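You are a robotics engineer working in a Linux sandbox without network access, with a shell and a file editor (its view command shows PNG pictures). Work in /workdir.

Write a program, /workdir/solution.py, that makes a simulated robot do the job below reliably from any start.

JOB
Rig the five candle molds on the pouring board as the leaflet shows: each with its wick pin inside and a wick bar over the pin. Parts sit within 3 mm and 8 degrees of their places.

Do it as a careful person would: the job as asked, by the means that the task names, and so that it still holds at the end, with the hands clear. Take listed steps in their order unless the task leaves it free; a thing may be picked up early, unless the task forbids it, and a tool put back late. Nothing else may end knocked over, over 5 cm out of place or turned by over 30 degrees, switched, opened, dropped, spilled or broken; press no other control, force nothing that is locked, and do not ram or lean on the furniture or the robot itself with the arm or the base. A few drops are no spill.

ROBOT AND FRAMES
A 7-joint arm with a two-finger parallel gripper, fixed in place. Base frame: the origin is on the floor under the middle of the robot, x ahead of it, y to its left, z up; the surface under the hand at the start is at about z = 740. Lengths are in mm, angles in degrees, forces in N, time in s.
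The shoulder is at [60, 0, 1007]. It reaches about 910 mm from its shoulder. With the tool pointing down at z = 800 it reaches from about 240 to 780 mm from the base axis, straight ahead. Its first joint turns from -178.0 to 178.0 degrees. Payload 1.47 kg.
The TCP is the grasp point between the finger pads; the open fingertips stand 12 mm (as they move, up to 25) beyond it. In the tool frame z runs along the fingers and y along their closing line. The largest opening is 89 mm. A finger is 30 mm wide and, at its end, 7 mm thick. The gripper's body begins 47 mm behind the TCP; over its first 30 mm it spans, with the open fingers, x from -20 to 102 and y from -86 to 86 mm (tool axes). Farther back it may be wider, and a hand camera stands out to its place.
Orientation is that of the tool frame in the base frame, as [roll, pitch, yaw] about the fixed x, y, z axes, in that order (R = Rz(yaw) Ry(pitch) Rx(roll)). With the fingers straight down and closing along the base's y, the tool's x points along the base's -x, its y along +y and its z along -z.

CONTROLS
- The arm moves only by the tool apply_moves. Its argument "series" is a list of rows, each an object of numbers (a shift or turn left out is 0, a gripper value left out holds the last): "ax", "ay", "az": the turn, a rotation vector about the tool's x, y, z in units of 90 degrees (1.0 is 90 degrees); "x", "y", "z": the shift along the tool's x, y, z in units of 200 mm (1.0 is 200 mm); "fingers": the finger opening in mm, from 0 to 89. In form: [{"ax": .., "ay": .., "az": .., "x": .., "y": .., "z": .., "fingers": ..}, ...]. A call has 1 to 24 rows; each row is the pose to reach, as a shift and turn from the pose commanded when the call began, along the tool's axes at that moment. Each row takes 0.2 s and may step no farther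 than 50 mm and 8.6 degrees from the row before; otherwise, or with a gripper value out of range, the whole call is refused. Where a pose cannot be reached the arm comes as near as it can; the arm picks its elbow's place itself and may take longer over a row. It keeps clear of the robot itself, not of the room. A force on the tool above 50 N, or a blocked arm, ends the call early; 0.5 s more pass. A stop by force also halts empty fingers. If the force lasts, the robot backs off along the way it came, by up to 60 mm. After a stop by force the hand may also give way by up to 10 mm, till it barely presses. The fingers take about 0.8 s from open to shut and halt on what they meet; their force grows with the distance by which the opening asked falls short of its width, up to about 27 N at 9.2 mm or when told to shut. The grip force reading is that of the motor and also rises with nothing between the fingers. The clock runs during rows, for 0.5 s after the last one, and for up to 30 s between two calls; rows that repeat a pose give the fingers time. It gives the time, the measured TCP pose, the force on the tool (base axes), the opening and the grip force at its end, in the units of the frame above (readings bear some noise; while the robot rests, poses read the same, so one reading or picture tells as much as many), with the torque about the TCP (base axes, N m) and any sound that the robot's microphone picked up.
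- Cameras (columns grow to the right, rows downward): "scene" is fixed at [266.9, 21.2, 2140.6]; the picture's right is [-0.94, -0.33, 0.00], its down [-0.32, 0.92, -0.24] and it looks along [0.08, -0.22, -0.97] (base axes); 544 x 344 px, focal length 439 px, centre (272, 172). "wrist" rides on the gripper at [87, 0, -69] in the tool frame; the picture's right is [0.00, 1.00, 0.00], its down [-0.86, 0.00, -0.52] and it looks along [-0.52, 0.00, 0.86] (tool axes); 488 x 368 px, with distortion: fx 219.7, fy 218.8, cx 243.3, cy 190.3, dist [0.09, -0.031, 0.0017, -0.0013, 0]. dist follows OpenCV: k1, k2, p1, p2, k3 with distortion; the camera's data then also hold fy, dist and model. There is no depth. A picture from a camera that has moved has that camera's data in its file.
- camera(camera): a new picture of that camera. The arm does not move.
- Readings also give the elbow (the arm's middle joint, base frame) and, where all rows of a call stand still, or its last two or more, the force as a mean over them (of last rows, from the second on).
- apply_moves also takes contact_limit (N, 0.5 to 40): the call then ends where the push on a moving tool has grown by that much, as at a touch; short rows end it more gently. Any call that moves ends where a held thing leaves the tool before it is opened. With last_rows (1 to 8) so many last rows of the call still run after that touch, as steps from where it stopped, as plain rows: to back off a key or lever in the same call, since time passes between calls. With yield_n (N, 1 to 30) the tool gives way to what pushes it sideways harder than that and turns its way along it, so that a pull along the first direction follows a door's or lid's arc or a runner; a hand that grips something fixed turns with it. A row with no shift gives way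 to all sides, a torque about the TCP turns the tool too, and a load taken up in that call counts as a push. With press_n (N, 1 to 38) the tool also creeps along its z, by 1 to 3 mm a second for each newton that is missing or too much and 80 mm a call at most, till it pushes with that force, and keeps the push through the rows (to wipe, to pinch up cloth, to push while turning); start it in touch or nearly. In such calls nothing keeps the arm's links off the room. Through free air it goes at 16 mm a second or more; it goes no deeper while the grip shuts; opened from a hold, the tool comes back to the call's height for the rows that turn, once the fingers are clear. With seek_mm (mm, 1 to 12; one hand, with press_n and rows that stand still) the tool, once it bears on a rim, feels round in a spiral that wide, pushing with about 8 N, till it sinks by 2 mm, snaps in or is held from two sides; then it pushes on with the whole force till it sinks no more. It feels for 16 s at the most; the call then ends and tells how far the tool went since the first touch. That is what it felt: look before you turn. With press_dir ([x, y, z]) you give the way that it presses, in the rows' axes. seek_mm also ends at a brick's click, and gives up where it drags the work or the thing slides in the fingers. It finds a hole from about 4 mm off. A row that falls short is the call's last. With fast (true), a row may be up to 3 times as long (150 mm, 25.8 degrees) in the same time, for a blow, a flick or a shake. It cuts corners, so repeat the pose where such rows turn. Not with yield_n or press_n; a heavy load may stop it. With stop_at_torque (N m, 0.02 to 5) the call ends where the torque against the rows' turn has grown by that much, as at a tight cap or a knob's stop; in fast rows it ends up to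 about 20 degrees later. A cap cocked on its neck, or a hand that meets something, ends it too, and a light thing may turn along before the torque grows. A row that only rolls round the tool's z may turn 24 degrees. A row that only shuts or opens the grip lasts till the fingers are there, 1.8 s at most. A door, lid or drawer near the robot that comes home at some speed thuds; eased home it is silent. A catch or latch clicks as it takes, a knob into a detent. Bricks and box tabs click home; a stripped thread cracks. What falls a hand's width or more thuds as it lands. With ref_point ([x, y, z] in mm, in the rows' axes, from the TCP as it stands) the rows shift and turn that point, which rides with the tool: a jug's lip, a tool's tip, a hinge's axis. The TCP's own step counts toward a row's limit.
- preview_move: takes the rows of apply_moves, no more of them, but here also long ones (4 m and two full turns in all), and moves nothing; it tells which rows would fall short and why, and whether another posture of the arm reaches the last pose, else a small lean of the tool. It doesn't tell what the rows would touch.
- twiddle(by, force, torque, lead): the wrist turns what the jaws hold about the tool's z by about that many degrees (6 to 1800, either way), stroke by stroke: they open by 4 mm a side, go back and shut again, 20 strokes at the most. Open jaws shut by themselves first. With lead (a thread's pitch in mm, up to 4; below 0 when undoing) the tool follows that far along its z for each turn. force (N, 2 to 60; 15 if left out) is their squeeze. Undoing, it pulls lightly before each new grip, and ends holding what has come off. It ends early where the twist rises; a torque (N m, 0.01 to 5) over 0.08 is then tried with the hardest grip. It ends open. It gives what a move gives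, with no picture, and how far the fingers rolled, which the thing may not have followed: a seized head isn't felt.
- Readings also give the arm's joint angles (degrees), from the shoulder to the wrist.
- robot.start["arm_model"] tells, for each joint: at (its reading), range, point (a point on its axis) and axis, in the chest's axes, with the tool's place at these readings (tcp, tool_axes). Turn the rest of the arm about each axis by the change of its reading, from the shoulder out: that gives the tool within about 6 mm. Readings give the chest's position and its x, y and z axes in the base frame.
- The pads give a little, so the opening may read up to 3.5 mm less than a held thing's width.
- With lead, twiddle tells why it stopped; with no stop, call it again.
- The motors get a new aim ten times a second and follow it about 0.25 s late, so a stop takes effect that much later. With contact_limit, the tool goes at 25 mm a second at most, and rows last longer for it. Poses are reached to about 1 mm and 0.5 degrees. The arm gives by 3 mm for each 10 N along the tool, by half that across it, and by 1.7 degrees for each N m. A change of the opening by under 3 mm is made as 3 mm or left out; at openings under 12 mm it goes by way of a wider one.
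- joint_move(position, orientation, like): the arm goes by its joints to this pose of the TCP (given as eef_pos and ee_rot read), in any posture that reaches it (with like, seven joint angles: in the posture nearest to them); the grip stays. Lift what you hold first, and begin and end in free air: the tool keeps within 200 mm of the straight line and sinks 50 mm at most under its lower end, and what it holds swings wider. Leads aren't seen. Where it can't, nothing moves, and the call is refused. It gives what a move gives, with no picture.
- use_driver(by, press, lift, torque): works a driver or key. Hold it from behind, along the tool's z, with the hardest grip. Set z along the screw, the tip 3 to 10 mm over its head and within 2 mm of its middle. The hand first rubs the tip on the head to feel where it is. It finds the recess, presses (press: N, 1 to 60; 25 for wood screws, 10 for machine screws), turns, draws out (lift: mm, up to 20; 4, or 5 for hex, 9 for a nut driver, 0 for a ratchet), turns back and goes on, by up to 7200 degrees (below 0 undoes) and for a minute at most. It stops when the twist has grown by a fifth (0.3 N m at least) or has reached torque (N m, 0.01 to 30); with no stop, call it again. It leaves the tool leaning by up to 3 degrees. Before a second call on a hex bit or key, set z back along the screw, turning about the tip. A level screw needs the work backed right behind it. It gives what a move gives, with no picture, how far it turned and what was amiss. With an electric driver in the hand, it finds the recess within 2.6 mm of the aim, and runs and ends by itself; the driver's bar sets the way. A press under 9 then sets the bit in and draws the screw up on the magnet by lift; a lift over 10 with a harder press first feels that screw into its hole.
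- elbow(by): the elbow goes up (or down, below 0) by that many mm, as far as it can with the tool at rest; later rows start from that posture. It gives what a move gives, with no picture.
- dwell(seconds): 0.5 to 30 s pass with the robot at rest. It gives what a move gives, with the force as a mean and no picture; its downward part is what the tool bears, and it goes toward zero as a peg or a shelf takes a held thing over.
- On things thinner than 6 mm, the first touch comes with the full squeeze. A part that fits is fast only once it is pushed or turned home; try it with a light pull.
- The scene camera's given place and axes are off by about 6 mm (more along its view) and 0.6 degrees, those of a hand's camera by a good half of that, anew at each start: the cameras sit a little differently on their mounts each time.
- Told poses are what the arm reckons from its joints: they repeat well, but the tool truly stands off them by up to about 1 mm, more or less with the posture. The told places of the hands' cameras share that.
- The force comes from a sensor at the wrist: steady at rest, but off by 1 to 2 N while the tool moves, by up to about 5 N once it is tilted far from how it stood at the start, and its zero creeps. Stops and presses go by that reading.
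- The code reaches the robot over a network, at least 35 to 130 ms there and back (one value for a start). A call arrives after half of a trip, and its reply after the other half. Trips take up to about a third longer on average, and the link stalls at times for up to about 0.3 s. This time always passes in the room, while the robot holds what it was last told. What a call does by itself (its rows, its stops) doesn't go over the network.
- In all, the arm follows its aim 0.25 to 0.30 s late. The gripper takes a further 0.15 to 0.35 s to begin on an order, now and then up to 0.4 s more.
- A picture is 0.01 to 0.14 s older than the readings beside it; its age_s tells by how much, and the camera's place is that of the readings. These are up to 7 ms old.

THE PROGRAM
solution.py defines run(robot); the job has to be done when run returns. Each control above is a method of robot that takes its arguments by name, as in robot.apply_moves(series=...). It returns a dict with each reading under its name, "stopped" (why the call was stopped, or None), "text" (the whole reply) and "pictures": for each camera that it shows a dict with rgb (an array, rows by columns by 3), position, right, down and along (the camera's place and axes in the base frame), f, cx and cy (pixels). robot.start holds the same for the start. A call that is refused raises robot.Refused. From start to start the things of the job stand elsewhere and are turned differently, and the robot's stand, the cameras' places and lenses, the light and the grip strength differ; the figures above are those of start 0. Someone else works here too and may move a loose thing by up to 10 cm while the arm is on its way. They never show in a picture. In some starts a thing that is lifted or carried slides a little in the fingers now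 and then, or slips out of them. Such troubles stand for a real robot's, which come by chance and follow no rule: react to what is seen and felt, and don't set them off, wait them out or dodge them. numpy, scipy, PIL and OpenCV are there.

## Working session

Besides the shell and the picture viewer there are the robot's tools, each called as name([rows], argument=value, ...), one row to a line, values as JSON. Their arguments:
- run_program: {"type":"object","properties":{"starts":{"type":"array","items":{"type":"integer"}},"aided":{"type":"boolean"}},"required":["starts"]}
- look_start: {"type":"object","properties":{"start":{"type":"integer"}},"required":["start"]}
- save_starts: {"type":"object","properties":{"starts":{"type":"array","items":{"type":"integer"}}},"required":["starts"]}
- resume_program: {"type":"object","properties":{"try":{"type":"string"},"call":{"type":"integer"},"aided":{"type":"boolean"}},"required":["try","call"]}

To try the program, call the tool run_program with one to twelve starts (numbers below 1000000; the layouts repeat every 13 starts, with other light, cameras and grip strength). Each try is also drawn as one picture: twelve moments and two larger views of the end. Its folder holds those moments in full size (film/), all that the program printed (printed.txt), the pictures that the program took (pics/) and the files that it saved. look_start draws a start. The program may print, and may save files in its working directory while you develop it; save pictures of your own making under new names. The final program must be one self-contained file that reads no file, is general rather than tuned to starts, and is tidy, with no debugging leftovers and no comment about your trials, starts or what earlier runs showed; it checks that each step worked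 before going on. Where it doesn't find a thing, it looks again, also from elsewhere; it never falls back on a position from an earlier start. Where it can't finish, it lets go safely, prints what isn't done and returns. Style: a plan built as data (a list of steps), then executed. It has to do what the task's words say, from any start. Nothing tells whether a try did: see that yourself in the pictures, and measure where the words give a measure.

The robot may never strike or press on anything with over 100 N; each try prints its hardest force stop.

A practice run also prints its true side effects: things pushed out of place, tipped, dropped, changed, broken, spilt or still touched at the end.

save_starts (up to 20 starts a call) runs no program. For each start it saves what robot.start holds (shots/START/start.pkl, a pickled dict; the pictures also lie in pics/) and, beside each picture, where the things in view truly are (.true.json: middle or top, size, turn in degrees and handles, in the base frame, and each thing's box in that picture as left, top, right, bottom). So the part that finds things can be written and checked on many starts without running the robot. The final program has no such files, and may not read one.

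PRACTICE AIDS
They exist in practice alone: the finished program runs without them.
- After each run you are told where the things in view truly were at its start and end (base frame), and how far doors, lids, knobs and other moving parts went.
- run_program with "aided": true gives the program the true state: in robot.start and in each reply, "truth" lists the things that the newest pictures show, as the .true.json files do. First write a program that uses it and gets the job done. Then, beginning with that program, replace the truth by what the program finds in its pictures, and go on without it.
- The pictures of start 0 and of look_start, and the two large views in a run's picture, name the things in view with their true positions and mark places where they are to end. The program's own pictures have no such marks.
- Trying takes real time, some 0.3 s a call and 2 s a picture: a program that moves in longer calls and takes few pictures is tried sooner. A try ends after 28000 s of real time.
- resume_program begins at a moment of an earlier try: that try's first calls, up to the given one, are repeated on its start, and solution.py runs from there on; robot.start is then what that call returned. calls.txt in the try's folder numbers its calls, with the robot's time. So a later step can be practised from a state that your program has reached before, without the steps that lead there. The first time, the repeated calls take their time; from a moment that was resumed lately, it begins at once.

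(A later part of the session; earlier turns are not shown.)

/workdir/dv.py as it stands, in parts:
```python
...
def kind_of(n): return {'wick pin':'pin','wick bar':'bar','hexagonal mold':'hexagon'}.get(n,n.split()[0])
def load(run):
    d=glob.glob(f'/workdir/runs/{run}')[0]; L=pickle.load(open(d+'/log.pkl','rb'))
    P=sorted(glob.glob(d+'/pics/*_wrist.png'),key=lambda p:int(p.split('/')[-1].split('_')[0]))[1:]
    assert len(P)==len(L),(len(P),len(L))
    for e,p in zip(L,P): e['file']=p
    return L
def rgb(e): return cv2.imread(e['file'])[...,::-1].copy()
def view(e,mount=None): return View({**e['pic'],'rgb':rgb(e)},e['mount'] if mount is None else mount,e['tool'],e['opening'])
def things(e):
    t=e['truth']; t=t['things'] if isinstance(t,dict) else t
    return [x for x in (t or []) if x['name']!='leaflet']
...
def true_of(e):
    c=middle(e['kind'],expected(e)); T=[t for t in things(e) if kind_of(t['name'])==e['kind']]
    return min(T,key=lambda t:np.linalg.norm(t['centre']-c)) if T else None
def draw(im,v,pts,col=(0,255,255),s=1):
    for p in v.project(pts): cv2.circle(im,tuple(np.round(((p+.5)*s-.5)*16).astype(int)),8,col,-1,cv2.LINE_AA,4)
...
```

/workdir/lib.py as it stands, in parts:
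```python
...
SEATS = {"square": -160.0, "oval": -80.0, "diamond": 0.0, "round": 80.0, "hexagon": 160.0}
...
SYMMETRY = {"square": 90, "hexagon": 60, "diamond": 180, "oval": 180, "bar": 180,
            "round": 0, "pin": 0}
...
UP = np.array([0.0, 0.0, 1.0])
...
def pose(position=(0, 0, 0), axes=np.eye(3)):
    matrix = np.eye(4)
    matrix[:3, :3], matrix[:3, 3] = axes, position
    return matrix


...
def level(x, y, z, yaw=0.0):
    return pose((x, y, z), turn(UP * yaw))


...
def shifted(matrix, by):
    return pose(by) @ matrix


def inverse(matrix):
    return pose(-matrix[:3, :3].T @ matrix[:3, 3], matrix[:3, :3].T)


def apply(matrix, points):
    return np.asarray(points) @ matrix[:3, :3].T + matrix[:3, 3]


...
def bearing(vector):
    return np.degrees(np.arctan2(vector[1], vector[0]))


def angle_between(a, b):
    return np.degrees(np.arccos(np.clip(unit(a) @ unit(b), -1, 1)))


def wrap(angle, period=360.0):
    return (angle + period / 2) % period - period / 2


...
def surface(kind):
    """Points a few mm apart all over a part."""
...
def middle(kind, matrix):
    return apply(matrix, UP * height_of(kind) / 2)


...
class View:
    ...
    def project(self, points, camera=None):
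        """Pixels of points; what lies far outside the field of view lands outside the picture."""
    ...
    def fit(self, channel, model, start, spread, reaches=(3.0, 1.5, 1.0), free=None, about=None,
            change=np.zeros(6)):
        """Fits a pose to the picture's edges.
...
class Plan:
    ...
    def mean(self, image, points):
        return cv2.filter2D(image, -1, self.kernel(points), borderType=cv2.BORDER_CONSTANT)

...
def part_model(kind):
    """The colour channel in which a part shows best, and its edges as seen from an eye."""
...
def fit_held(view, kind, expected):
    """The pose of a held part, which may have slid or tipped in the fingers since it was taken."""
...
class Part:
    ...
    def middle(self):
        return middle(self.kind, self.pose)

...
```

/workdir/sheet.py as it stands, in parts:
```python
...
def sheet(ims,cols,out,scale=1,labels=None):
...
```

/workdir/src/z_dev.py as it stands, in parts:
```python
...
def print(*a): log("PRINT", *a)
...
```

View /workdir/runs/011_start4/film.png

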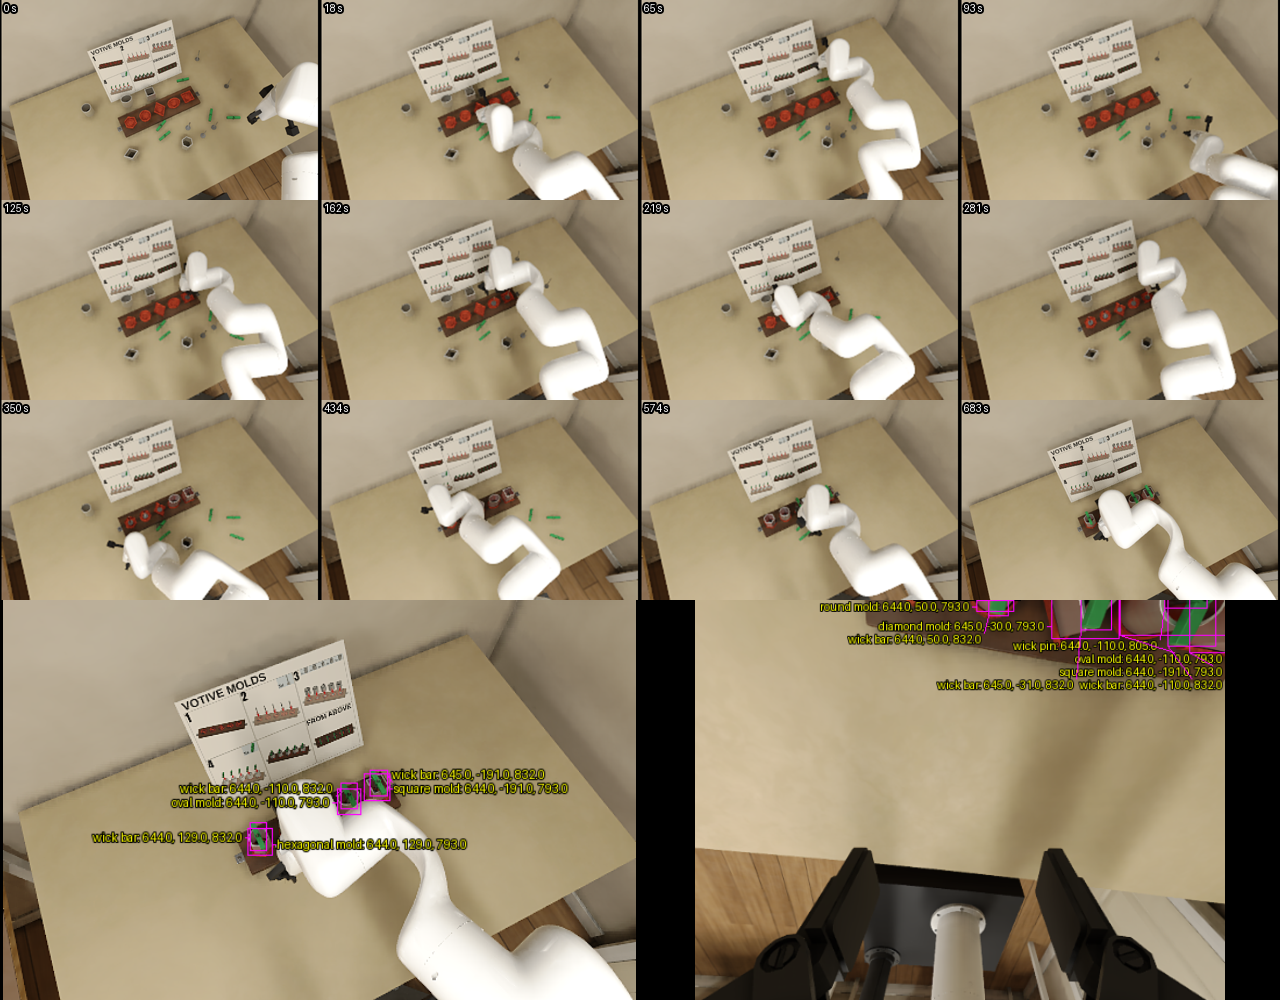

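run_program(starts=[0,1,2,3,7,9], aided=true)

```text
start 0: the program ran to its end; ended at 616 s after 357 calls; force stops 0; side effects: none; picture: runs/012_start0/film.png
truly, at the start (base frame, mm): wick pin middle [302.0, -351.0, 784.0], turned 156.0 degrees; wick pin middle [226.0, -712.0, 784.0], turned -151.0 degrees; wick pin middle [250.0, -446.0, 784.0], turned 103.0 degrees; wick pin middle [425.0, -625.0, 784.0], turned -65.0 degrees; wick pin middle [130.0, -446.0, 784.0], turned 8.0 degrees; hexagonal mold middle [352.0, -445.0, 772.0], turned -174.0 degrees; round mold middle [591.0, -22.0, 772.0], turned 112.0 degrees; diamond mold middle [672.0, -200.0, 772.0], turned -128.0 degrees; oval mold middle [710.0, -311.0, 772.0], turned -93.0 degrees; square mold middle [328.0, -127.0, 772.0], turned 90.0 degrees; wick bar middle [425.0, -341.0, 746.0], turned -51.0 degrees; wick bar middle [528.0, -181.0, 746.0], turned 123.0 degrees; wick bar middle [217.0, -580.0, 746.0], turned 69.0 degrees; wick bar middle [352.0, -249.0, 746.0], turned 140.0 degrees; wick bar middle [79.0, -501.0, 746.0], turned -11.0 degrees
truly, at the end (base frame, mm): hexagonal mold middle [583.0, -328.0, 793.0], turned -75.0 degrees; round mold middle [526.0, -384.0, 793.0], turned 126.0 degrees; diamond mold middle [469.0, -441.0, 793.0], turned -135.0 degrees; oval mold middle [413.0, -498.0, 793.0], turned -135.0 degrees; square mold middle [356.0, -555.0, 793.0], turned -45.0 degrees; wick bar middle [582.0, -328.0, 832.0], turned -45.0 degrees; wick bar middle [413.0, -498.0, 832.0], turned 135.0 degrees; wick bar middle [470.0, -442.0, 832.0], turned 135.0 degrees; wick bar middle [357.0, -554.0, 832.0], turned 135.0 degrees
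[188] PRINT round in the round seat: the round is not between the fingers
[357] PRINT All five molds are rigged.

start 1: the program ran to its end; ended at 681 s after 372 calls; force stops 0; side effects: none; picture: runs/012_start1/film.png
truly, at the start (base frame, mm): wick pin middle [269.0, -319.0, 784.0], turned -162.0 degrees; wick pin middle [386.0, -685.0, 784.0], turned 167.0 degrees; wick pin middle [399.0, -281.0, 784.0], turned 93.0 degrees; wick pin middle [251.0, -447.0, 784.0], turned 84.0 degrees; wick pin middle [308.0, -464.0, 784.0], turned -91.0 degrees; hexagonal mold middle [579.0, -53.0, 772.0], turned 170.0 degrees; round mold middle [740.0, -241.0, 772.0], turned 111.0 degrees; diamond mold middle [713.0, -143.0, 772.0], turned 131.0 degrees; oval mold middle [546.0, -502.0, 772.0], turned 12.0 degrees; square mold middle [504.0, -157.0, 772.0], turned 26.0 degrees; wick bar middle [210.0, -543.0, 746.0], turned 48.0 degrees; wick bar middle [348.0, -352.0, 746.0], turned -155.0 degrees; wick bar middle [602.0, -436.0, 746.0], turned -36.0 degrees; wick bar middle [376.0, -772.0, 746.0], turned 144.0 degrees; wick bar middle [221.0, -627.0, 746.0], turned -71.0 degrees
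truly, at the end (base frame, mm): hexagonal mold middle [583.0, -328.0, 793.0], turned 165.0 degrees; round mold middle [526.0, -385.0, 793.0], turned 126.0 degrees; diamond mold middle [470.0, -442.0, 793.0], turned 45.0 degrees; oval mold middle [413.0, -498.0, 793.0], turned -135.0 degrees; square mold middle [356.0, -555.0, 793.0], turned -45.0 degrees; wick bar middle [471.0, -442.0, 832.0], turned 135.0 degrees; wick bar middle [526.0, -384.0, 832.0], turned 135.0 degrees; wick bar middle [358.0, -555.0, 832.0], turned -45.0 degrees; wick bar middle [583.0, -328.0, 832.0], turned 136.0 degrees; wick bar middle [413.0, -498.0, 832.0], turned -45.0 degrees
[183] PRINT diamond in the diamond seat: the diamond is not between the fingers
[372] PRINT All five molds are rigged.

start 2: the program crashed; ended at 675 s after 389 calls; force stops 0; side effects: none; picture: runs/012_start2/film.png
truly, at the start (base frame, mm): wick pin middle [348.0, -371.0, 784.0], turned 96.0 degrees; wick pin middle [263.0, -315.0, 784.0], turned 171.0 degrees; wick pin middle [295.0, -466.0, 784.0], turned -128.0 degrees; wick pin middle [271.0, -567.0, 784.0], turned 103.0 degrees; wick pin middle [411.0, -660.0, 784.0], turned 109.0 degrees; hexagonal mold middle [724.0, -197.0, 772.0], turned -109.0 degrees; round mold middle [831.0, -151.0, 772.0], turned -85.0 degrees; diamond mold middle [531.0, 14.0, 772.0], turned -156.0 degrees; oval mold middle [583.0, -122.0, 772.0], turned -149.0 degrees; square mold middle [699.0, -334.0, 772.0], turned 85.0 degrees; wick bar middle [603.0, -453.0, 746.0], turned 80.0 degrees; wick bar middle [259.0, -231.0, 746.0], turned 90.0 degrees; wick bar middle [141.0, -422.0, 746.0], turned 96.0 degrees; wick bar middle [460.0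, -178.0, 746.0], turned -36.0 degrees; wick bar middle [166.0, -616.0, 746.0], turned -111.0 degrees
truly, at the end (base frame, mm): wick pin middle [562.0, -350.0, 805.0], turned 111.0 degrees; wick pin middle [505.0, -406.0, 805.0], turned 132.0 degrees; hexagonal mold middle [618.0, -293.0, 793.0], turned -75.0 degrees; round mold middle [562.0, -349.0, 793.0], turned -57.0 degrees; diamond mold middle [505.0, -406.0, 793.0], turned -135.0 degrees; oval mold middle [448.0, -463.0, 793.0], turned 45.0 degrees; square mold middle [392.0, -519.0, 793.0], turned 44.0 degrees; wick bar middle [562.0, -350.0, 832.0], turned 135.0 degrees; wick bar middle [619.0, -292.0, 832.0], turned 135.0 degrees; wick bar middle [392.0, -519.0, 832.0], turned 135.0 degrees; wick bar middle [448.0, -463.0, 832.0], turned -45.0 degrees; wick bar middle [506.0, -406.0, 832.0], turned -45.0 degrees; leaflet middle [676.0, -582.0, 873.0], turned -136.0 degrees
[254] PRINT bar in the square seat: stopped in row 8: the held thing left the tool; the commanded pose is now 
[328] PRINT bar in the round seat: the bar is not between the fingers
Traceback (most recent call last):
  File "solution.py", line 1776, in run
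    _run(_Robot(robot))
    ~~~~^^^^^^^^^^^^^^^
  File "solution.py", line 1698, in run
    job.attempt(step)
    ~~~~~~~~~~~^^^^^^
  File "solution.py", line 1755, in g
    r = f(self, *a, **k)
  File "solution.py", line 1652, in attempt
    step.act()
    ~~~~~~~~^^
  File "solution.py", line 1441, in take_stock
    leads = self.look_around(seen[-1])
  File "solution.py", line 1755, in g
    r = f(self, *a, **k)
  File "solution.py", line 1433, in look_around
    return self.bench.review(views, centre) if views else []
           ~~~~~~~~~~~~~~~~~^^^^^^^^^^^^^^^
  File "solution.py", line 1109, in review
    leads += [point] * (score > LEAD_SCORE and not is_near(point))
             ~~~~~~~~^~~~~~~~~~~~~~~~~~~~~~~~~~~~~~~~~~~~~~~~~~~~~
TypeError: can't multiply sequence by non-int of type 'numpy.bool'

start 3: the program ran to its end; ended at 628 s after 353 calls; force stops 0; side effects: none; picture: runs/012_start3/film.png
truly, at the start (base frame, mm): wick pin middle [199.0, -406.0, 784.0], turned -1.0 degrees; wick pin middle [165.0, -496.0, 784.0], turned 180.0 degrees; wick pin middle [273.0, -616.0, 784.0], turned -18.0 degrees; wick pin middle [435.0, -618.0, 784.0], turned 111.0 degrees; wick pin middle [128.0, -662.0, 784.0], turned 19.0 degrees; hexagonal mold middle [524.0, -137.0, 772.0], turned 152.0 degrees; round mold middle [752.0, -342.0, 772.0], turned -73.0 degrees; diamond mold middle [675.0, -143.0, 772.0], turned 10.0 degrees; oval mold middle [604.0, -207.0, 772.0], turned 141.0 degrees; square mold middle [408.0, -177.0, 772.0], turned 95.0 degrees; wick bar middle [449.0, -259.0, 746.0], turned -87.0 degrees; wick bar middle [402.0, -343.0, 746.0], turned -153.0 degrees; wick bar middle [279.0, -435.0, 746.0], turned -176.0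 degrees; wick bar middle [251.0, -334.0, 746.0], turned 50.0 degrees; wick bar middle [533.0, -508.0, 746.0], turned 132.0 degrees
truly, at the end (base frame, mm): hexagonal mold middle [583.0, -328.0, 793.0], turned 165.0 degrees; round mold middle [526.0, -385.0, 793.0], turned -43.0 degrees; diamond mold middle [470.0, -441.0, 793.0], turned 45.0 degrees; oval mold middle [413.0, -498.0, 793.0], turned 45.0 degrees; square mold middle [356.0, -554.0, 793.0], turned -45.0 degrees; wick bar middle [413.0, -498.0, 832.0], turned -45.0 degrees; wick bar middle [583.0, -329.0, 832.0], turned 135.0 degrees; wick bar middle [470.0, -441.0, 832.0], turned 135.0 degrees; wick bar middle [526.0, -384.0, 832.0], turned 135.0 degrees; wick bar middle [357.0, -554.0, 832.0], turned 135.0 degrees
[353] PRINT All five molds are rigged.

start 7: the program ran to its end; ended at 604 s after 353 calls; force stops 0; side effects: none; picture: runs/012_start7/film.png
truly, at the start (base frame, mm): wick pin middle [237.0, -677.0, 784.0], turned -148.0 degrees; wick pin middle [314.0, -725.0, 784.0], turned -24.0 degrees; wick pin middle [443.0, -573.0, 784.0], turned -137.0 degrees; wick pin middle [198.0, -611.0, 784.0], turned 10.0 degrees; wick pin middle [162.0, -377.0, 784.0], turned -141.0 degrees; hexagonal mold middle [716.0, -261.0, 772.0], turned -107.0 degrees; round mold middle [763.0, -431.0, 772.0], turned 170.0 degrees; diamond mold middle [501.0, -77.0, 772.0], turned -149.0 degrees; oval mold middle [569.0, -237.0, 772.0], turned -98.0 degrees; square mold middle [405.0, -217.0, 772.0], turned -45.0 degrees; wick bar middle [560.0, -492.0, 746.0], turned -36.0 degrees; wick bar middle [380.0, -337.0, 746.0], turned 112.0 degrees; wick bar middle [228.0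, -313.0, 746.0], turned -4.0 degrees; wick bar middle [188.0, -513.0, 746.0], turned -137.0 degrees; wick bar middle [254.0, -406.0, 746.0], turned -149.0 degrees; leaflet middle [610.0, -652.0, 873.0], turned -135.0 degrees
truly, at the end (base frame, mm): round mold middle [491.0, -420.0, 793.0], turned -160.0 degrees; diamond mold middle [435.0, -476.0, 793.0], turned -135.0 degrees; oval mold middle [378.0, -533.0, 793.0], turned -135.0 degrees; square mold middle [322.0, -590.0, 793.0], turned -135.0 degrees; wick bar middle [322.0, -590.0, 832.0], turned -45.0 degrees; wick bar middle [378.0, -533.0, 832.0], turned 135.0 degrees; wick bar middle [435.0, -477.0, 832.0], turned -45.0 degrees; wick bar middle [491.0, -420.0, 832.0], turned -45.0 degrees
[353] PRINT All five molds are rigged.

start 9: the program ran to its end; ended at 627 s after 353 calls; force stops 0; side effects: none; picture: runs/012_start9/film.png
truly, at the start (base frame, mm): wick pin middle [363.0, -706.0, 784.0], turned 119.0 degrees; wick pin middle [346.0, -371.0, 784.0], turned 125.0 degrees; wick pin middle [143.0, -591.0, 784.0], turned -17.0 degrees; wick pin middle [389.0, -610.0, 784.0], turned 129.0 degrees; wick pin middle [400.0, -296.0, 784.0], turned 93.0 degrees; hexagonal mold middle [572.0, -484.0, 772.0], turned 124.0 degrees; round mold middle [718.0, -323.0, 772.0], turned 92.0 degrees; diamond mold middle [879.0, -190.0, 772.0], turned -151.0 degrees; oval mold middle [454.0, -343.0, 772.0], turned 179.0 degrees; square mold middle [316.0, -303.0, 772.0], turned 65.0 degrees; wick bar middle [470.0, -123.0, 746.0], turned -164.0 degrees; wick bar middle [532.0, -156.0, 746.0], turned 89.0 degrees; wick bar middle [211.0, -510.0, 746.0], turned -4.0 degrees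; wick bar middle [218.0, -349.0, 746.0], turned -34.0 degrees; wick bar middle [269.0, -447.0, 746.0], turned -33.0 degrees
truly, at the end (base frame, mm): hexagonal mold middle [654.0, -258.0, 793.0], turned 165.0 degrees; round mold middle [597.0, -314.0, 793.0], turned 107.0 degrees; diamond mold middle [541.0, -371.0, 793.0], turned -135.0 degrees; oval mold middle [484.0, -427.0, 793.0], turned -136.0 degrees; square mold middle [427.0, -484.0, 793.0], turned -45.0 degrees; wick bar middle [541.0, -371.0, 832.0], turned 135.0 degrees; wick bar middle [654.0, -257.0, 832.0], turned 135.0 degrees; wick bar middle [597.0, -314.0, 832.0], turned -45.0 degrees; wick bar middle [427.0, -484.0, 832.0], turned -45.0 degrees; wick bar middle [485.0, -428.0, 832.0], turned -45.0 degrees
[353] PRINT All five molds are rigged.
```

```bash
cd /workdir; for d in runs/012_*; do echo == $d; grep -v "STEP \(pin\|bar\|square\|oval\|diamond\|round\|hexagon\)\|closed\|lower -\?[012]\.\|  pick .*True" $d/log.txt | cut -c1-170; done
```

```text
== runs/012_start0
[0] STEP find the board
[2]   unwound [-44.   1.  -3. 110.   0.  59.  -0.] None 4.1
[28] survey [ 469.4 -441.9  740.2] 15 [] []
[166]   unwound [-18.  -9.  -0. 118.  -0.  71.   0.] None 288.4
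[188] PRINT round in the round seat: the round is not between the fingers
[188] STEP free the hand
[192] STEP take stock
[192]  around [382, 210, 63]
[200]   search round 4 1.3 [309, 195, 33] 0
[200]   missing [] fallen [] rigged 8 leads []
[223]   unwound [-55.  -9.  -1. 118.  -0.  71.   0.] None 392.9
[236]   held 0.89 [-3.2 -0.7 -1.6]
[339] STEP inspect
[339] STEP take stock
[339]  around [-90, 0, 0]
[347]   missing [] fallen [] rigged 15 leads []
[347] STEP take stock
[347]  around [90, 0, 0]
[356]   missing [] fallen [] rigged 15 leads []
[357] PRINT All five molds are rigged.
== runs/012_start1
[0] STEP find the board
[2]   unwound [-58.   2.  12. 109.  -1.  59.   1.] None 3.4
[28] survey [ 468.8 -441.1  739.7] 15 [] ['bar@[97, -91, 6]']
[28] STEP make room
[28]  pick bar@[97, -91, 6] [-26.  -0. -30.   0.] 40 False
[38]   held 0.0 [ 0.1 -0.  -0.9]
[142]   unwound [-20.  -9.   0. 118.  -0.  71.   0.] None 261.9
[183] PRINT diamond in the diamond seat: the diamond is not between the fingers
[183] STEP free the hand
[187] STEP take stock
[187]  around [381, 40, 64]
[195]   search diamond 4 1.22 [346, 104, 33] 4
[195]   missing [] fallen [] rigged 7 leads []
[210]   held 0.82 [-1.   2.8 -1.4]
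[352] STEP inspect
[352] STEP take stock
[352]  around [-90, 0, 0]
[356]   unwound [-56.  -9.  -2. 118.  -0.  71.   0.] None 650.1
[362]   missing [] fallen [] rigged 15 leads []
[362] STEP take stock
[362]  around [90, 0, 0]
[371]   missing [] fallen [] rigged 15 leads []
[372] PRINT All five molds are rigged.
== runs/012_start2
[0] STEP find the board
[2]   unwound [-56.   1.  15. 111.  -0.  58.   0.] None 3.6
[24]   unwound [ -8.  -9.   0. 119.  -0.  70.  -0.] None 37.0
[30] survey [ 504.6 -405.3  739.9] 14 ['bar'] []
[30] STEP take stock
[30]  around [0, 0, 0]
[38]   search bar 4 0.61 [-43, 259, 30] 39
[38]   missing ['bar'] fallen [] rigged 0 leads [[-43, 259, 30]]
[38]  around [-43, 259, 30]
[47]   unwound [-47.  -9.  -1. 118.  -0.  71.   0.] None 87.9
[49]   search bar 4 2.24 [-51, 297, 6] 1
[49]   missing [] fallen [] rigged 0 leads []
[154]   held 0.52 [-0.3  0.1 -3.6]
[212]   held 0.57 [ 0.3  0.7 -6.5]
[233]   held 0.82 [ 0.1  0.1 -5.9]
[235]   lower 9.4 [43.  0. -9.  0.] [-0.1, -0.9, -0.2]
[236]   held 0.83 [ 0.5 -0.  -3.2]
[242]   held 0.94 [-2.9 -1.  -1.4]
[254]   ! stopped in row 8: the held thing left the tool; the commanded pose is  width 0.0 [0.1, -0.6, 0.2]
[254] PRINT bar in the square seat: stopped in row 8: the held thing left the tool; the commanded pose is now the measured one
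[254] STEP free the hand
[255] STEP take stock
[255]  around [-268, 245, 157]
[263]   search bar 4 2.29 [-265, 244, 6] 1
[263]   missing [] fallen [] rigged 10 leads []
[328] PRINT bar in the round seat: the bar is not between the fingers
[328] STEP free the hand
[332] STEP take stock
[332]  around [-54, 296, 30]
[340]   search bar 4 2.07 [-42, 378, 6] 2
[340]   missing [] fallen [] rigged 13 leads []
[380]   gone ['diamond@[0, 0, 54]']
[380] STEP take stock
[380]  around [0, 0, 54]
[389]   search diamond 4 0.33 [151, 77, 43] 72
== runs/012_start3
[0] STEP find the board
[2]   unwound [-39.   1. -10. 110.   0.  59.  -0.] None 4.7
[28] survey [ 468.9 -441.3  738.9] 15 [] ['bar@[-2, -92, 6]']
[28] STEP make room
[58]   held 0.91 [ 0.4 -1.   2.5]
[206]   held 0.5 [ 0.2  1.  -0.1]
[217]   unwound [-39.  -9.  -1. 118.  -0.  71.  -0.] None 393.5
[335] STEP inspect
[335] STEP take stock
[335]  around [-90, 0, 0]
[343]   missing [] fallen [] rigged 15 leads []
[343] STEP take stock
[343]  around [90, 0, 0]
[352]   missing [] fallen [] rigged 15 leads []
[353] PRINT All five molds are rigged.
== runs/012_start7
[0] STEP find the board
[2]   unwound [-52.   5.   0. 106.   0.  60.   0.] None 4.0
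[28] survey [ 435.1 -476.2  739.9] 15 [] ['bar@[79, -100, 6]']
[28] STEP make room
[38]   held 0.98 [-0.1  0.6 -3.2]
[40]   lower -3.4 [  0.   0. -10.   0.] [0.0, -0.2, 0.6]
[216]   unwound [-45.  -9.   0. 118.   0.  71.  -0.] None 375.8
[335] STEP inspect
[335] STEP take stock
[335]  around [-90, 0, 0]
[343]   missing [] fallen [] rigged 15 leads []
[343] STEP take stock
[343]  around [90, 0, 0]
[352]   missing [] fallen [] rigged 15 leads []
[353] PRINT All five molds are rigged.
== runs/012_start9
[0] STEP find the board
[2]   unwound [-38.   5.   2. 105.  -0.  59.  -0.] None 4.1
[28] survey [ 540.5 -371.   739.3] 15 [] []
[127]   unwound [-49.  -9.  -1. 118.  -0.  71.   0.] None 228.7
[173]   held 0.77 [ 1.   0.4 -8.8]
[175]   lower -8.6 [  0.   0. -40.   0.] [0.7, -0.1, 1.7]
[335] STEP inspect
[335] STEP take stock
[335]  around [-90, 0, 0]
[343]   missing [] fallen [] rigged 15 leads []
[343] STEP take stock
[343]  around [90, 0, 0]
[352]   missing [] fallen [] rigged 15 leads []
[353] PRINT All five molds are rigged.
```

```bash
cd /workdir && cat > w1.py <<'EOF'
from dv import *
runs=sys.argv[1:]
for r in [d.split('/')[-1] for a in runs for d in sorted(glob.glob('runs/'+a))]:
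    L=load(r)
    for e in L:
        if e['name'].startswith('watch'):
            v=view(e); ex=e['tool']@inverse(e['grip']); k=e['kind']
            f=fit_held(v,k,ex); t=true_of(e)
            if t is None: continue
            slid=np.linalg.norm(v.project(f.pose[:3,3])-v.project(ex[:3,3]))
            use=f.pose if f.support>.45 and slid>.7 else ex
            er=middle(k,use)-t['centre']; e0=middle(k,ex)-t['centre']
            if np.hypot(*er[:2])>2.2 or abs(er[2])>2.5 or abs(e0[2])>3: print(r,e['n'],e['name'],k,'sup %.2f slid %.1f'%(f.support,slid),'before',e0.round(1),'after',er.round(1),'lean',round(angle_between(e['tool'][:3,2],-UP)))
EOF
python3 w1.py '011_*' '012_*'
```

```text
011_start4 58 watch<put_in pin sup 0.89 slid 0.9 before [ 1.1 -0.2 -0.1] after [ 1.8 -0.7  3. ] lean 0
011_start4 299 watch<put_in bar sup 0.74 slid 0.5 before [-2.2  0.1 -1.2] after [-2.2  0.1 -1.2] lean 1
011_start4 313 watch<put_in bar sup 0.86 slid 3.1 before [-2.8 -0.   0.1] after [-2.7 -0.6 -2. ] lean 10
011_start4 315 watch<put_in bar sup 0.83 slid 0.3 before [-2.3 -0.8 -1.5] after [-2.3 -0.8 -1.5] lean 11
011_start4 319 watch<put_in bar sup 0.67 slid 0.5 before [-2.6 -0.8 -2.2] after [-2.6 -0.8 -2.2] lean 11
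012_start0 236 watch<put_in hexagon sup 0.89 slid 2.9 before [-0.1 -0.8 -0.3] after [-2.2 -1.3 -2. ] lean 10
012_start1 38 watch<set_down bar sup 0.00 slid 0.7 before [ 2.1 -6.1 -0.1] after [ 2.1 -6.1 -0.1] lean 20
012_start1 210 watch<put_in diamond sup 0.82 slid 2.9 before [-0.7  0.6 -0.8] after [-1.5  2.5 -2.2] lean 10
012_start1 268 watch<put_in bar sup 0.89 slid 0.9 before [-2.1  1.  -1.9] after [-2.3  1.5 -1.7] lean 1
012_start2 154 watch<put_in square sup 0.52 slid 1.1 before [-0.3  0.3  0.1] after [-0.8  0.7 -3.5] lean 20
012_start2 179 watch<put_in oval sup 0.75 slid 2.1 before [ 0.2  0.7 -1.1] after [ 1.1  2.1 -1.9] lean 0
012_start2 212 watch<put_in round sup 0.57 slid 2.4 before [ 0.4 -0.2  6.5] after [-0.1  0.2  0. ] lean 30
012_start2 233 watch<put_in hexagon sup 0.82 slid 3.4 before [-0.7 -0.9  5.3] after [-1.  -0.8 -0.5] lean 10
012_start2 242 watch<put_in hexagon sup 0.94 slid 2.6 before [-0.3  0.4 -0.6] after [-2.4 -0.4 -2. ] lean 7
012_start2 279 watch<put_in bar sup 0.93 slid 0.4 before [-2.1  1.  -1.8] after [-2.1  1.  -1.8] lean 1
012_start2 376 watch<put_in bar sup 0.73 slid 0.7 before [-2.6 -1.  -0.6] after [-2.6 -1.  -0.6] lean 31
012_start3 192 watch<put_in diamond sup 0.74 slid 1.8 before [-0.5 -0.7 -1.6] after [-2.1 -0.5 -2.5] lean 0
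012_start3 246 watch<put_in bar sup 0.85 slid 1.1 before [-1.1  0.4 -2.2] after [-2.1  0.9 -2.7] lean 0
012_start3 248 watch<put_in bar sup 0.85 slid 1.7 before [-1.2  0.6 -2.4] after [-1.  -0.1 -3.1] lean 0
012_start3 266 watch<put_in bar sup 0.72 slid 1.0 before [-1.3  0.3 -2.5] after [-1.4  1.  -3.5] lean 0
012_start3 268 watch<put_in bar sup 0.75 slid 1.2 before [-1.2  1.1 -2.5] after [-1.2  1.  -3.3] lean 0
012_start3 272 watch<put_in bar sup 0.84 slid 1.3 before [-1.1  0.7 -3.2] after [-1.2  0.4 -2.2] lean 1
012_start7 38 watch<set_down bar sup 0.98 slid 1.7 before [-0.1  2.5 -0.1] after [-0.2  3.1 -3.4] lean 10
012_start7 172 watch<put_in oval sup 0.80 slid 2.2 before [ 1.1  0.  -0.6] after [ 2.2  1.4 -1.9] lean 0
012_start9 173 watch<set_down diamond sup 0.77 slid 2.3 before [-0.1 -2.3 -0.6] after [ 0.7 -1.9 -9.3] lean 40
```

```bash
cd /workdir && cat > w2.py <<'EOF'
from dv import *
import lib
def all_fits(view, kind, expected):
    out=[]; orig=view.fit
    def rec(*a,**k):
        f=orig(*a,**k); out.append(f); return f
    view.fit=rec; fit_held(view,kind,expected); view.fit=orig
    return out
ims=[];labs=[]
for r,n in [('012_start9',173),('012_start2',154),('012_start2',212),('012_start2',233),('012_start7',38),('012_start3',268),('012_start1',38),('011_start4',134)]:
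    e=[e for e in load(r) if e['n']==n][0]
    v=view(e); ex=e['tool']@inverse(e['grip']); k=e['kind']; t=true_of(e)
    F=all_fits(v,k,ex)
    print(r,n,k,[(round(f.support,2),round((middle(k,f.pose)-t['centre'])[2],1)) for f in F])
    f=max(F,key=lambda f:f.support)
    im=cv2.resize(rgb(e),None,fx=3,fy=3,interpolation=cv2.INTER_CUBIC)
    draw(im,v,apply(ex,surface(k)),(255,255,0),3); draw(im,v,apply(f.pose,surface(k)),(0,255,255),3)
    c=(v.project(middle(k,ex))*3).astype(int)
    ims.append(im[max(c[1]-220,0):c[1]+220,c[0]-200:c[0]+200]); labs.append(f'{r} {n}')
sheet(ims,4,'v/a.png',1,labs)
EOF
python3 w2.py
```

```text
012_start9 173 diamond [(np.float64(0.46), np.float64(-4.6)), (np.float64(0.47), np.float64(-4.6)), (np.float64(0.53), np.float64(-8.0)), (np.float64(0.76), np.float64(-9.3)), (np.float64(0.77), np.float64(-9.3)), (np.float64(0.76), np.float64(-9.3)), (np.float64(0.76), np.float64(-9.3)), (np.float64(0.46), np.float64(-4.5)), (np.float64(0.41), np.float64(-10.5)), (np.float64(0.42), np.float64(-7.4))]
012_start2 154 square [(np.float64(0.5), np.float64(1.3)), (np.float64(0.52), np.float64(-3.5)), (np.float64(0.44), np.float64(-4.6)), (np.float64(0.49), np.float64(-9.4)), (np.float64(0.49), np.float64(-14.4)), (np.float64(0.29), np.float64(-14.3)), (np.float64(0.29), np.float64(-15.0)), (np.float64(0.29), np.float64(-15.0)), (np.float64(0.28), np.float64(-14.6)), (np.float64(0.23), np.float64(-14.2))]
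012_start2 212 round [(np.float64(0.5), np.float64(6.0)), (np.float64(0.55), np.float64(0.1)), (np.float64(0.57), np.float64(0.0)), (np.float64(0.55), np.float64(-2.0)), (np.float64(0.55), np.float64(-2.8)), (np.float64(0.33), np.float64(-6.3)), (np.float64(0.35), np.float64(-7.3)), (np.float64(0.35), np.float64(-7.6)), (np.float64(0.28), np.float64(-8.7)), (np.float64(0.3), np.float64(-7.3))]
012_start2 233 hexagon [(np.float64(0.26), np.float64(2.9)), (np.float64(0.82), np.float64(-0.5)), (np.float64(0.81), np.float64(-0.5)), (np.float64(0.68), np.float64(-2.1)), (np.float64(0.69), np.float64(-2.1)), (np.float64(0.28), np.float64(-7.5)), (np.float64(0.26), np.float64(-9.8)), (np.float64(0.24), np.float64(-13.0)), (np.float64(0.26), np.float64(-15.9)), (np.float64(0.23), np.float64(-17.5))]
012_start7 38 bar [(np.float64(0.98), np.float64(-3.4)), (np.float64(0.97), np.float64(-1.3)), (np.float64(0.85), np.float64(-3.5)), (np.float64(0.85), np.float64(-3.6))]
012_start3 268 bar [(np.float64(0.75), np.float64(-3.3)), (np.float64(0.75), np.float64(-3.3)), (np.float64(0.73), np.float64(-3.3)), (np.float64(0.74), np.float64(-3.3))]
012_start1 38 bar [(0.0, np.float64(-1.0)), (0.0, np.float64(-0.9)), (0.0, np.float64(-2.7)), (0.0, np.float64(-5.6))]
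011_start4 134 pin [(0.0, np.float64(1.9)), (0.0, np.float64(-1.1)), (0.0, np.float64(-4.1)), (0.0, np.float64(-7.1)), (0.0, np.float64(-10.1)), (0.0, np.float64(-13.1)), (0.0, np.float64(-16.1)), (0.0, np.float64(-19.1)), (0.0, np.float64(-22.1)), (0.0, np.float64(-25.1))]
```

View /workdir/v/a.png

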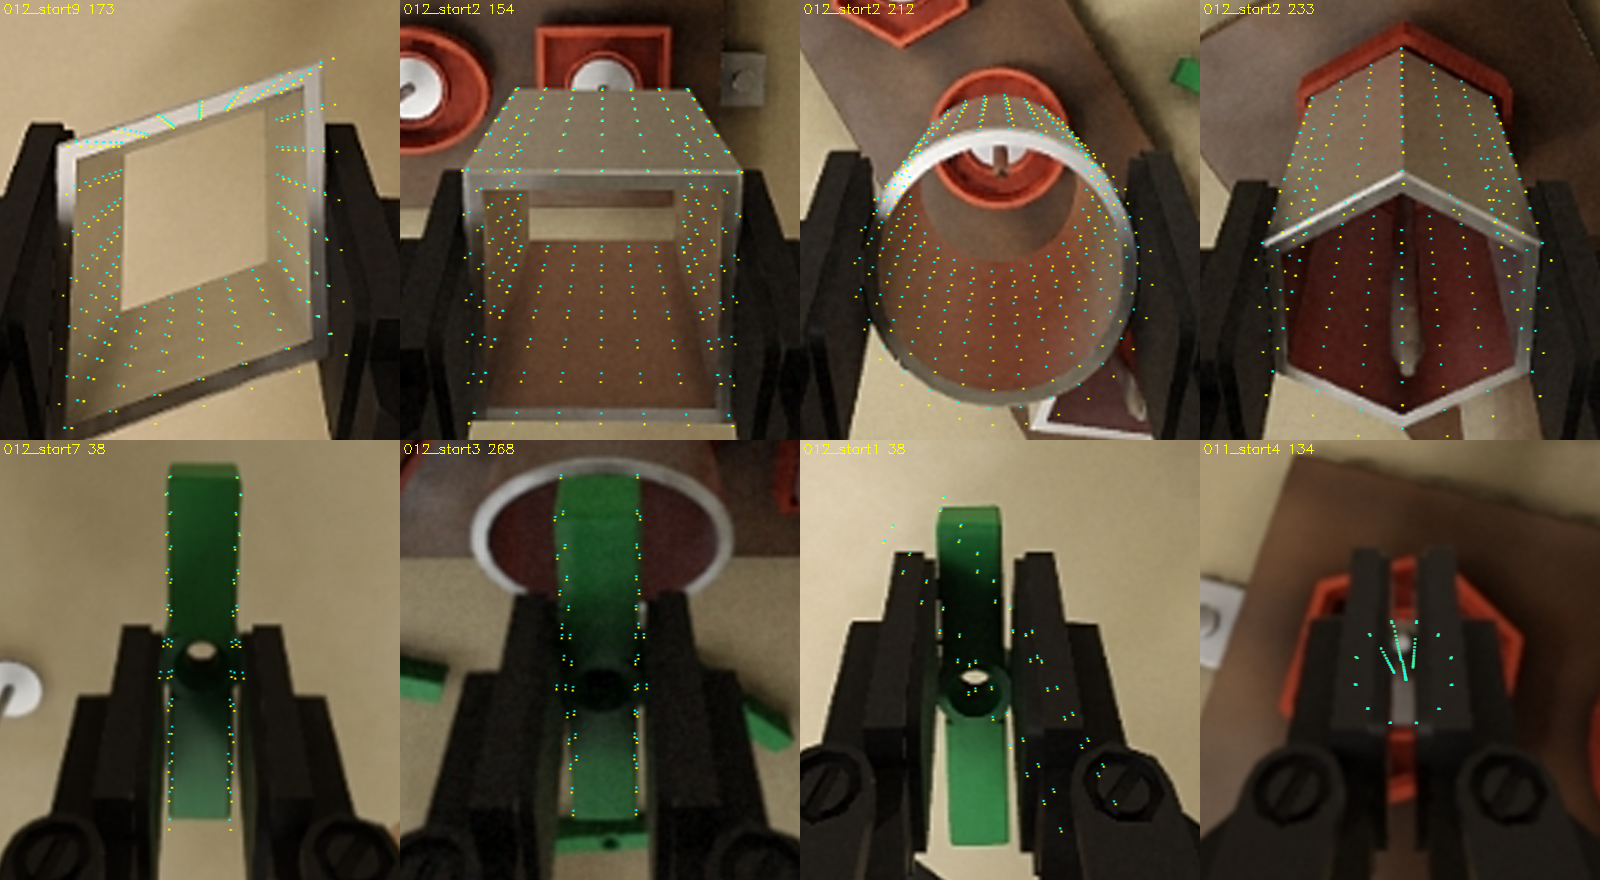

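```bash
cd /workdir && sed -n '/STEP diamond/,/STEP round/p' runs/012_start9/log.txt; cat > w3.py <<'EOF'
from dv import *
L=[e for e in load('012_start9') if 160<e['n']<186]
ims=[];labs=[]
for e in L:
    v=view(e); T=[t for t in things(e) if 'diamond' in t['name']]
    print(e['n'],e['name'],e['tool'][:3,3],e['opening'],T and (T[0]['centre'],T[0].get('size'),{k:T[0][k] for k in T[0] if 'turn' in k or 'yaw' in k}), e['pic'].get('age_s'))
    im=rgb(e)
    if T:
        t=T[0]; yaw=[t[k] for k in t if 'turn' in k or 'yaw' in k][0]
        draw(im,v,apply(level(*(np.array(t['centre'])-UP*32.5),yaw),surface('diamond')),(255,255,0))
    ims.append(im); labs.append(f"{e['n']} {e['name']}")
sheet(ims,3,'v/a.png',1,labs)
EOF
python3 w3.py
```

```text
[163] STEP diamond in the diamond seat
[163]  pick diamond@[367, -112, 32] [-12.  -0. -40.   0.] 41 True
[171]   closed 41.2
[173]   held 0.77 [ 1.   0.4 -8.8]
[175]   lower -8.6 [  0.   0. -40.   0.] [0.7, -0.1, 1.7]
[178] STEP diamond in the diamond seat
[178]  pick diamond@[320, 130, 32] [ 1. -0. 10.  0.] 41 True
[186]   closed 41.2
[192]   lower -0.4 [28. -0. 10.  0.] [-1.2, -0.3, 0.7]
[197] STEP round in the round seat
163 put_in<rig [ 483.3 -427.1  917.9] 70.3 ([879.0, -190.0, 772.0], [51.0, 70.0, 65.0], {'yaw': -151.0}) 0.042
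165 confirm<pick [ 872.4 -186.8  896.4] 70.3 ([879.0, -190.0, 772.0], [51.0, 70.0, 65.0], {'yaw': -151.0}) 0.034
168 fit_in_fingers<pick [ 872.7 -188.7  800.9] 63.1 ([879.0, -190.0, 772.0], [51.0, 70.0, 65.0], {'yaw': -151.0}) 0.04
170 fit_in_fingers<pick [ 872.6 -188.5  800.8] 41.2 ([879.0, -191.0, 773.0], [51.0, 70.0, 65.0], {'yaw': -150.0}) 0.03
173 watch<set_down [667.7 -52.2 928.5] 41.2 ([675.0, -51.0, 900.0], [51.0, 70.0, 65.0], {'yaw': -131.0}) 0.018
180 confirm<pick [677.2 -53.2 894.8] 70.3 ([674.0, -52.0, 772.0], [51.0, 70.0, 65.0], {'yaw': -130.0}) 0.032
183 fit_in_fingers<pick [675.8 -52.5 803.3] 63.1 ([674.0, -52.0, 772.0], [51.0, 70.0, 65.0], {'yaw': -130.0}) 0.019
185 fit_in_fingers<pick [675.8 -52.2 803.7] 41.2 ([675.0, -52.0, 773.0], [51.0, 70.0, 65.0], {'yaw': -129.0}) 0.045
```

View /workdir/v/a.png

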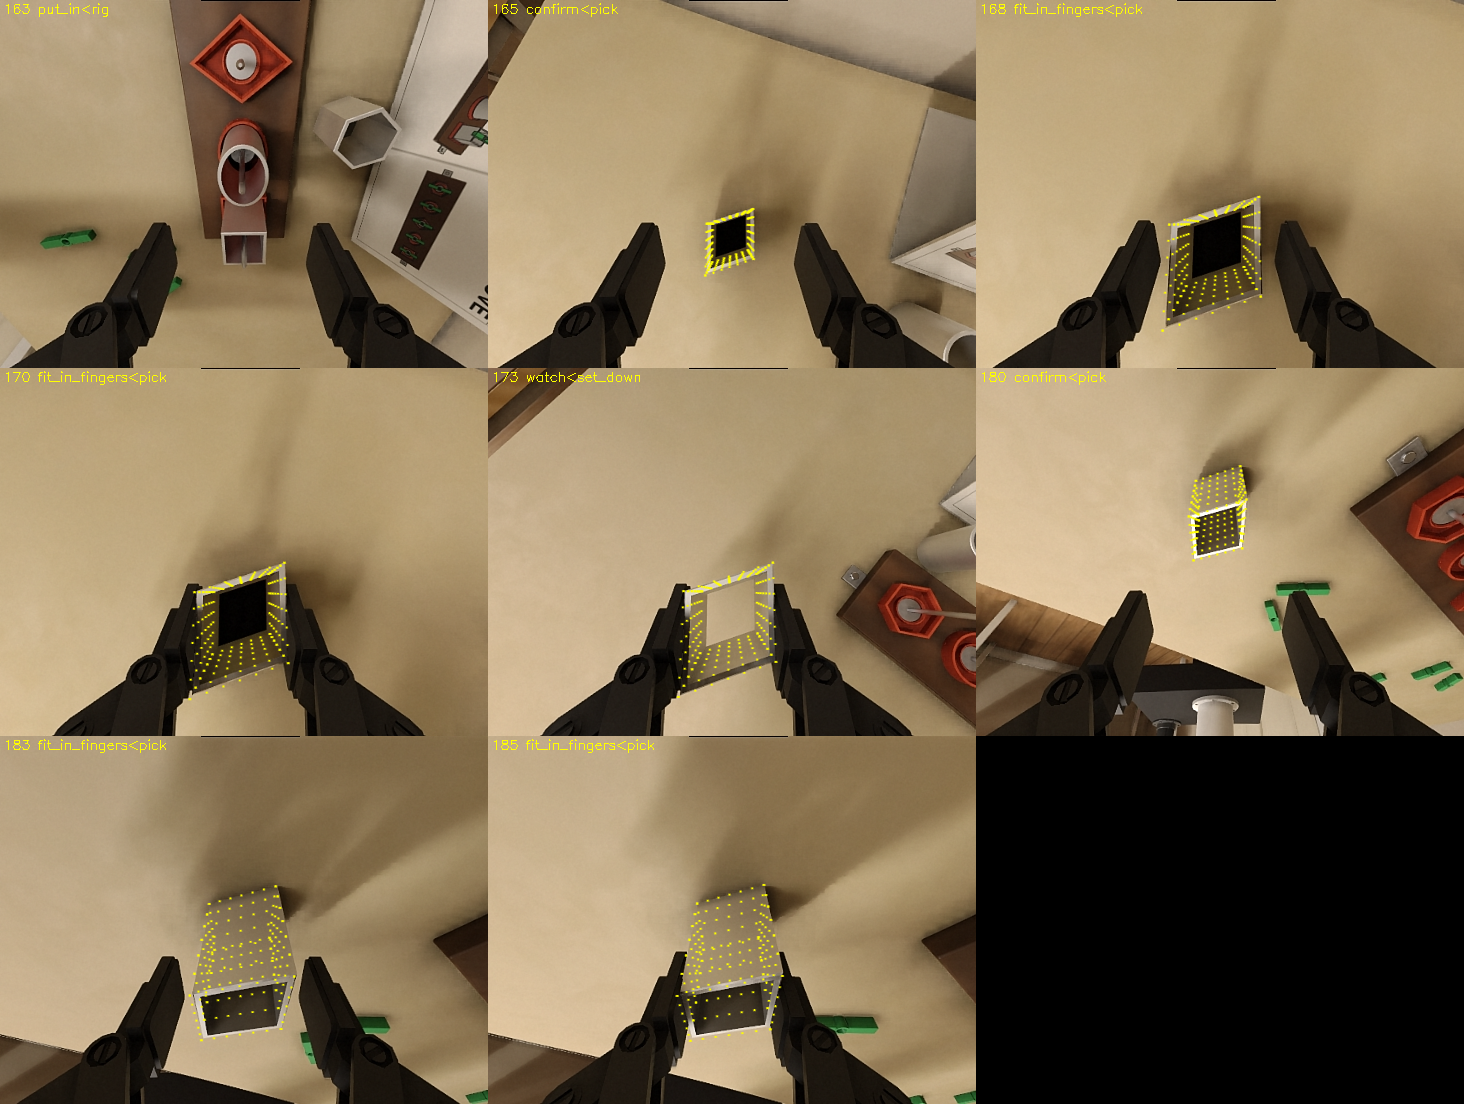

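```bash
cd /workdir && cat > w4.py <<'EOF'
from dv import *
for r in [d.split('/')[-1] for a in sys.argv[1:] for d in sorted(glob.glob('runs/'+a))]:
    L=load(r); out=[]
    for e in L:
        if e['name'].startswith('fit_in') and e['kind'] is None:
            T=[t for t in things(e) if np.linalg.norm((np.array(t['centre'])-e['tool'][:3,3])[:2])<25 and 'mold' in t['name']]
            if not T or e['opening']<55: continue
            t=T[0]; k=kind_of(t['name']); v=view(e)
            g=level(*(np.array(t['centre'])[:2]),740,t['yaw'])
            f=max((v.fit(*part_model(k),shifted(g,UP*dz),(5,5,8,0,0,5 if SYMMETRY[k] else 0),(4,3,1.5,1.2),v.whole) for dz in (-8,-4,0,4)),key=lambda f:f.support)
            out.append(f"{k[:3]} l{angle_between(e['tool'][:3,2],-UP):.0f} s{f.support:.2f} dz {f.pose[2,3]-740:.1f}")
    m=L[-1]['mount']
    print(r,m[:3,3].round(1),L[-1]['board'][2,3].round(1),' | '.join(out))
EOF
python3 w4.py '011_*' '012_*'
```

```text
011_start4 [ 0.7  0.6 -2.2] 740.2 squ l10 s0.81 dz 0.0 | ova l20 s0.63 dz -0.4 | dia l10 s0.63 dz -2.8 | rou l30 s0.50 dz -3.9 | hex l0 s0.73 dz -0.8
012_start0 [ 3.4 -1.8 -3.1] 740.2 squ l10 s0.94 dz -0.3 | ova l30 s0.65 dz -0.1 | dia l0 s0.72 dz -1.8 | rou l0 s0.74 dz -0.7 | hex l10 s0.75 dz -0.2
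012_start1 [ 0.5  3.4 -0.6] 739.7 squ l0 s0.79 dz -1.5 | ova l10 s0.81 dz -0.4 | dia l10 s0.81 dz -0.5 | rou l10 s0.68 dz -0.5 | hex l0 s0.67 dz -0.3
012_start2 [-0.2 -0.3 -6.2] 739.9 squ l20 s0.71 dz -0.6 | ova l0 s0.66 dz -0.1 | dia l10 s0.88 dz -1.2 | rou l30 s0.54 dz -3.2 | hex l10 s0.66 dz -0.0
012_start3 [ 2.8 -2.   8.6] 738.9 squ l0 s0.55 dz -1.5 | ova l0 s0.68 dz -2.1 | dia l0 s0.93 dz -2.4 | rou l20 s0.45 dz -1.4 | hex l0 s0.61 dz -1.1
012_start7 [ 0.   4.  -0.3] 739.9 squ l0 s0.70 dz -1.8 | ova l0 s0.90 dz -1.1 | dia l10 s0.97 dz -1.2 | rou l50 s0.70 dz -0.5 | hex l10 s0.65 dz 0.0
012_start9 [1.2 0.3 3.2] 739.3 squ l0 s0.76 dz -1.4 | ova l0 s0.71 dz -0.9 | dia l40 s0.77 dz 5.4 | dia l10 s0.91 dz -1.9 | rou l20 s0.76 dz -0.9 | hex l10 s0.78 dz -0.7
```

```bash
cd /workdir && cat > w5.py <<'EOF'
from dv import *
import collections
S=collections.defaultdict(list)
for r in [d.split('/')[-1] for a in sys.argv[1:] for d in sorted(glob.glob('runs/'+a))]:
    L=load(r); idx=0; grip0=None
    for e in L:
        if e['name'].startswith('watch'):
            if idx==0: grip0=e['grip']
            v=view(e); ex=e['tool']@inverse(grip0); k=e['kind']; t=true_of(e)
            if t is not None:
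                f=fit_held(v,k,ex)
                dy=lambda m: wrap(bearing(m[:3,0])-t['yaw'],SYMMETRY[k]) if SYMMETRY[k] else 0
                g=inverse(level(0,0,0,bearing(e['tool'][:3,1])+90))[:3,:3]
                S[('mold' if k in SEATS else k,min(idx,2))].append(np.r_[g@(middle(k,ex)-t['centre']),dy(ex),g@(middle(k,f.pose)-t['centre']),dy(f.pose),f.support])
            idx+=1
        else: idx=0
for k,v in sorted(S.items()):
    v=np.array(v); print(k,len(v)); print('   mean',v.mean(0),'\n   sd  ',v.std(0),'\n   max ',abs(v).max(0))
EOF
python3 w5.py '011_*' '012_*'
```

```text
('bar', 0) 39
   mean [-0.52 -0.33 -0.52  0.72 -1.   -0.34 -1.25  0.6   0.84] 
   sd   [0.95 1.11 0.85 4.38 1.01 1.08 0.86 4.35 0.16] 
   max  [ 2.82  5.89  2.54 27.59  3.12  5.88  3.54 27.32  0.98]
('bar', 1) 35
   mean [-0.46 -0.25 -0.37  0.1  -0.63 -0.27 -0.81 -0.01  0.85] 
   sd   [0.63 0.63 0.85 0.41 0.77 0.56 0.77 0.3  0.08] 
   max  [2.39 1.53 2.36 1.19 2.48 1.42 2.91 1.07 0.95]
('bar', 2) 35
   mean [-0.64 -0.24 -0.49 -0.03 -0.91 -0.25 -0.88 -0.1   0.82] 
   sd   [0.68 0.62 0.76 0.46 0.76 0.61 0.68 0.36 0.07] 
   max  [2.73 1.34 2.14 1.21 3.01 1.24 2.72 0.93 0.93]
('mold', 0) 36
   mean [-0.33 -0.46 -0.29  0.08 -0.11 -0.31 -0.67  0.07  0.71] 
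   sd   [0.77 0.58 1.38 0.57 0.65 0.47 1.69 0.34 0.09] 
   max  [1.98 2.33 6.53 3.02 1.47 1.87 9.32 0.86 0.86]
('mold', 1) 35
   mean [-0.37 -0.2   0.    0.07 -0.17 -0.13 -0.33  0.05  0.81] 
   sd   [0.88 0.43 1.85 0.59 0.7  0.44 0.6  0.32 0.05] 
   max  [2.33 1.1  6.59 3.02 1.55 1.   1.58 0.87 0.9 ]
('mold', 2) 39
   mean [-0.37 -0.24  0.18 -0.01 -1.09 -0.18 -1.16 -0.03  0.77] 
   sd   [0.63 0.44 2.79 0.58 0.89 0.47 0.79 0.39 0.09] 
   max  [1.83 1.02 8.6  3.02 2.82 1.05 2.67 1.03 0.93]
('pin', 0) 35
   mean [ 0.23 -0.29 -0.44  0.    0.27 -0.28 -0.46  0.    0.92] 
   sd   [0.52 0.66 0.72 0.   0.56 0.62 0.86 0.   0.05] 
   max  [1.15 1.4  1.83 0.   1.26 1.25 1.99 0.   0.99]
('pin', 1) 35
   mean [ 0.25 -0.37 -0.4   0.    0.61 -0.36  0.47  0.    0.91] 
   sd   [0.51 0.7  0.69 0.   0.63 0.64 1.11 0.   0.05] 
   max  [1.17 1.67 2.18 0.   1.98 1.65 3.14 0.   0.98]
('pin', 2) 35
   mean [ 0.23 -0.27 -0.33  0.    0.55 -0.22  0.72  0.    0.89] 
   sd   [0.64 0.76 0.62 0.   0.76 0.72 0.98 0.   0.16] 
   max  [1.13 1.55 1.87 0.   1.94 1.48 3.01 0.   0.97]
```

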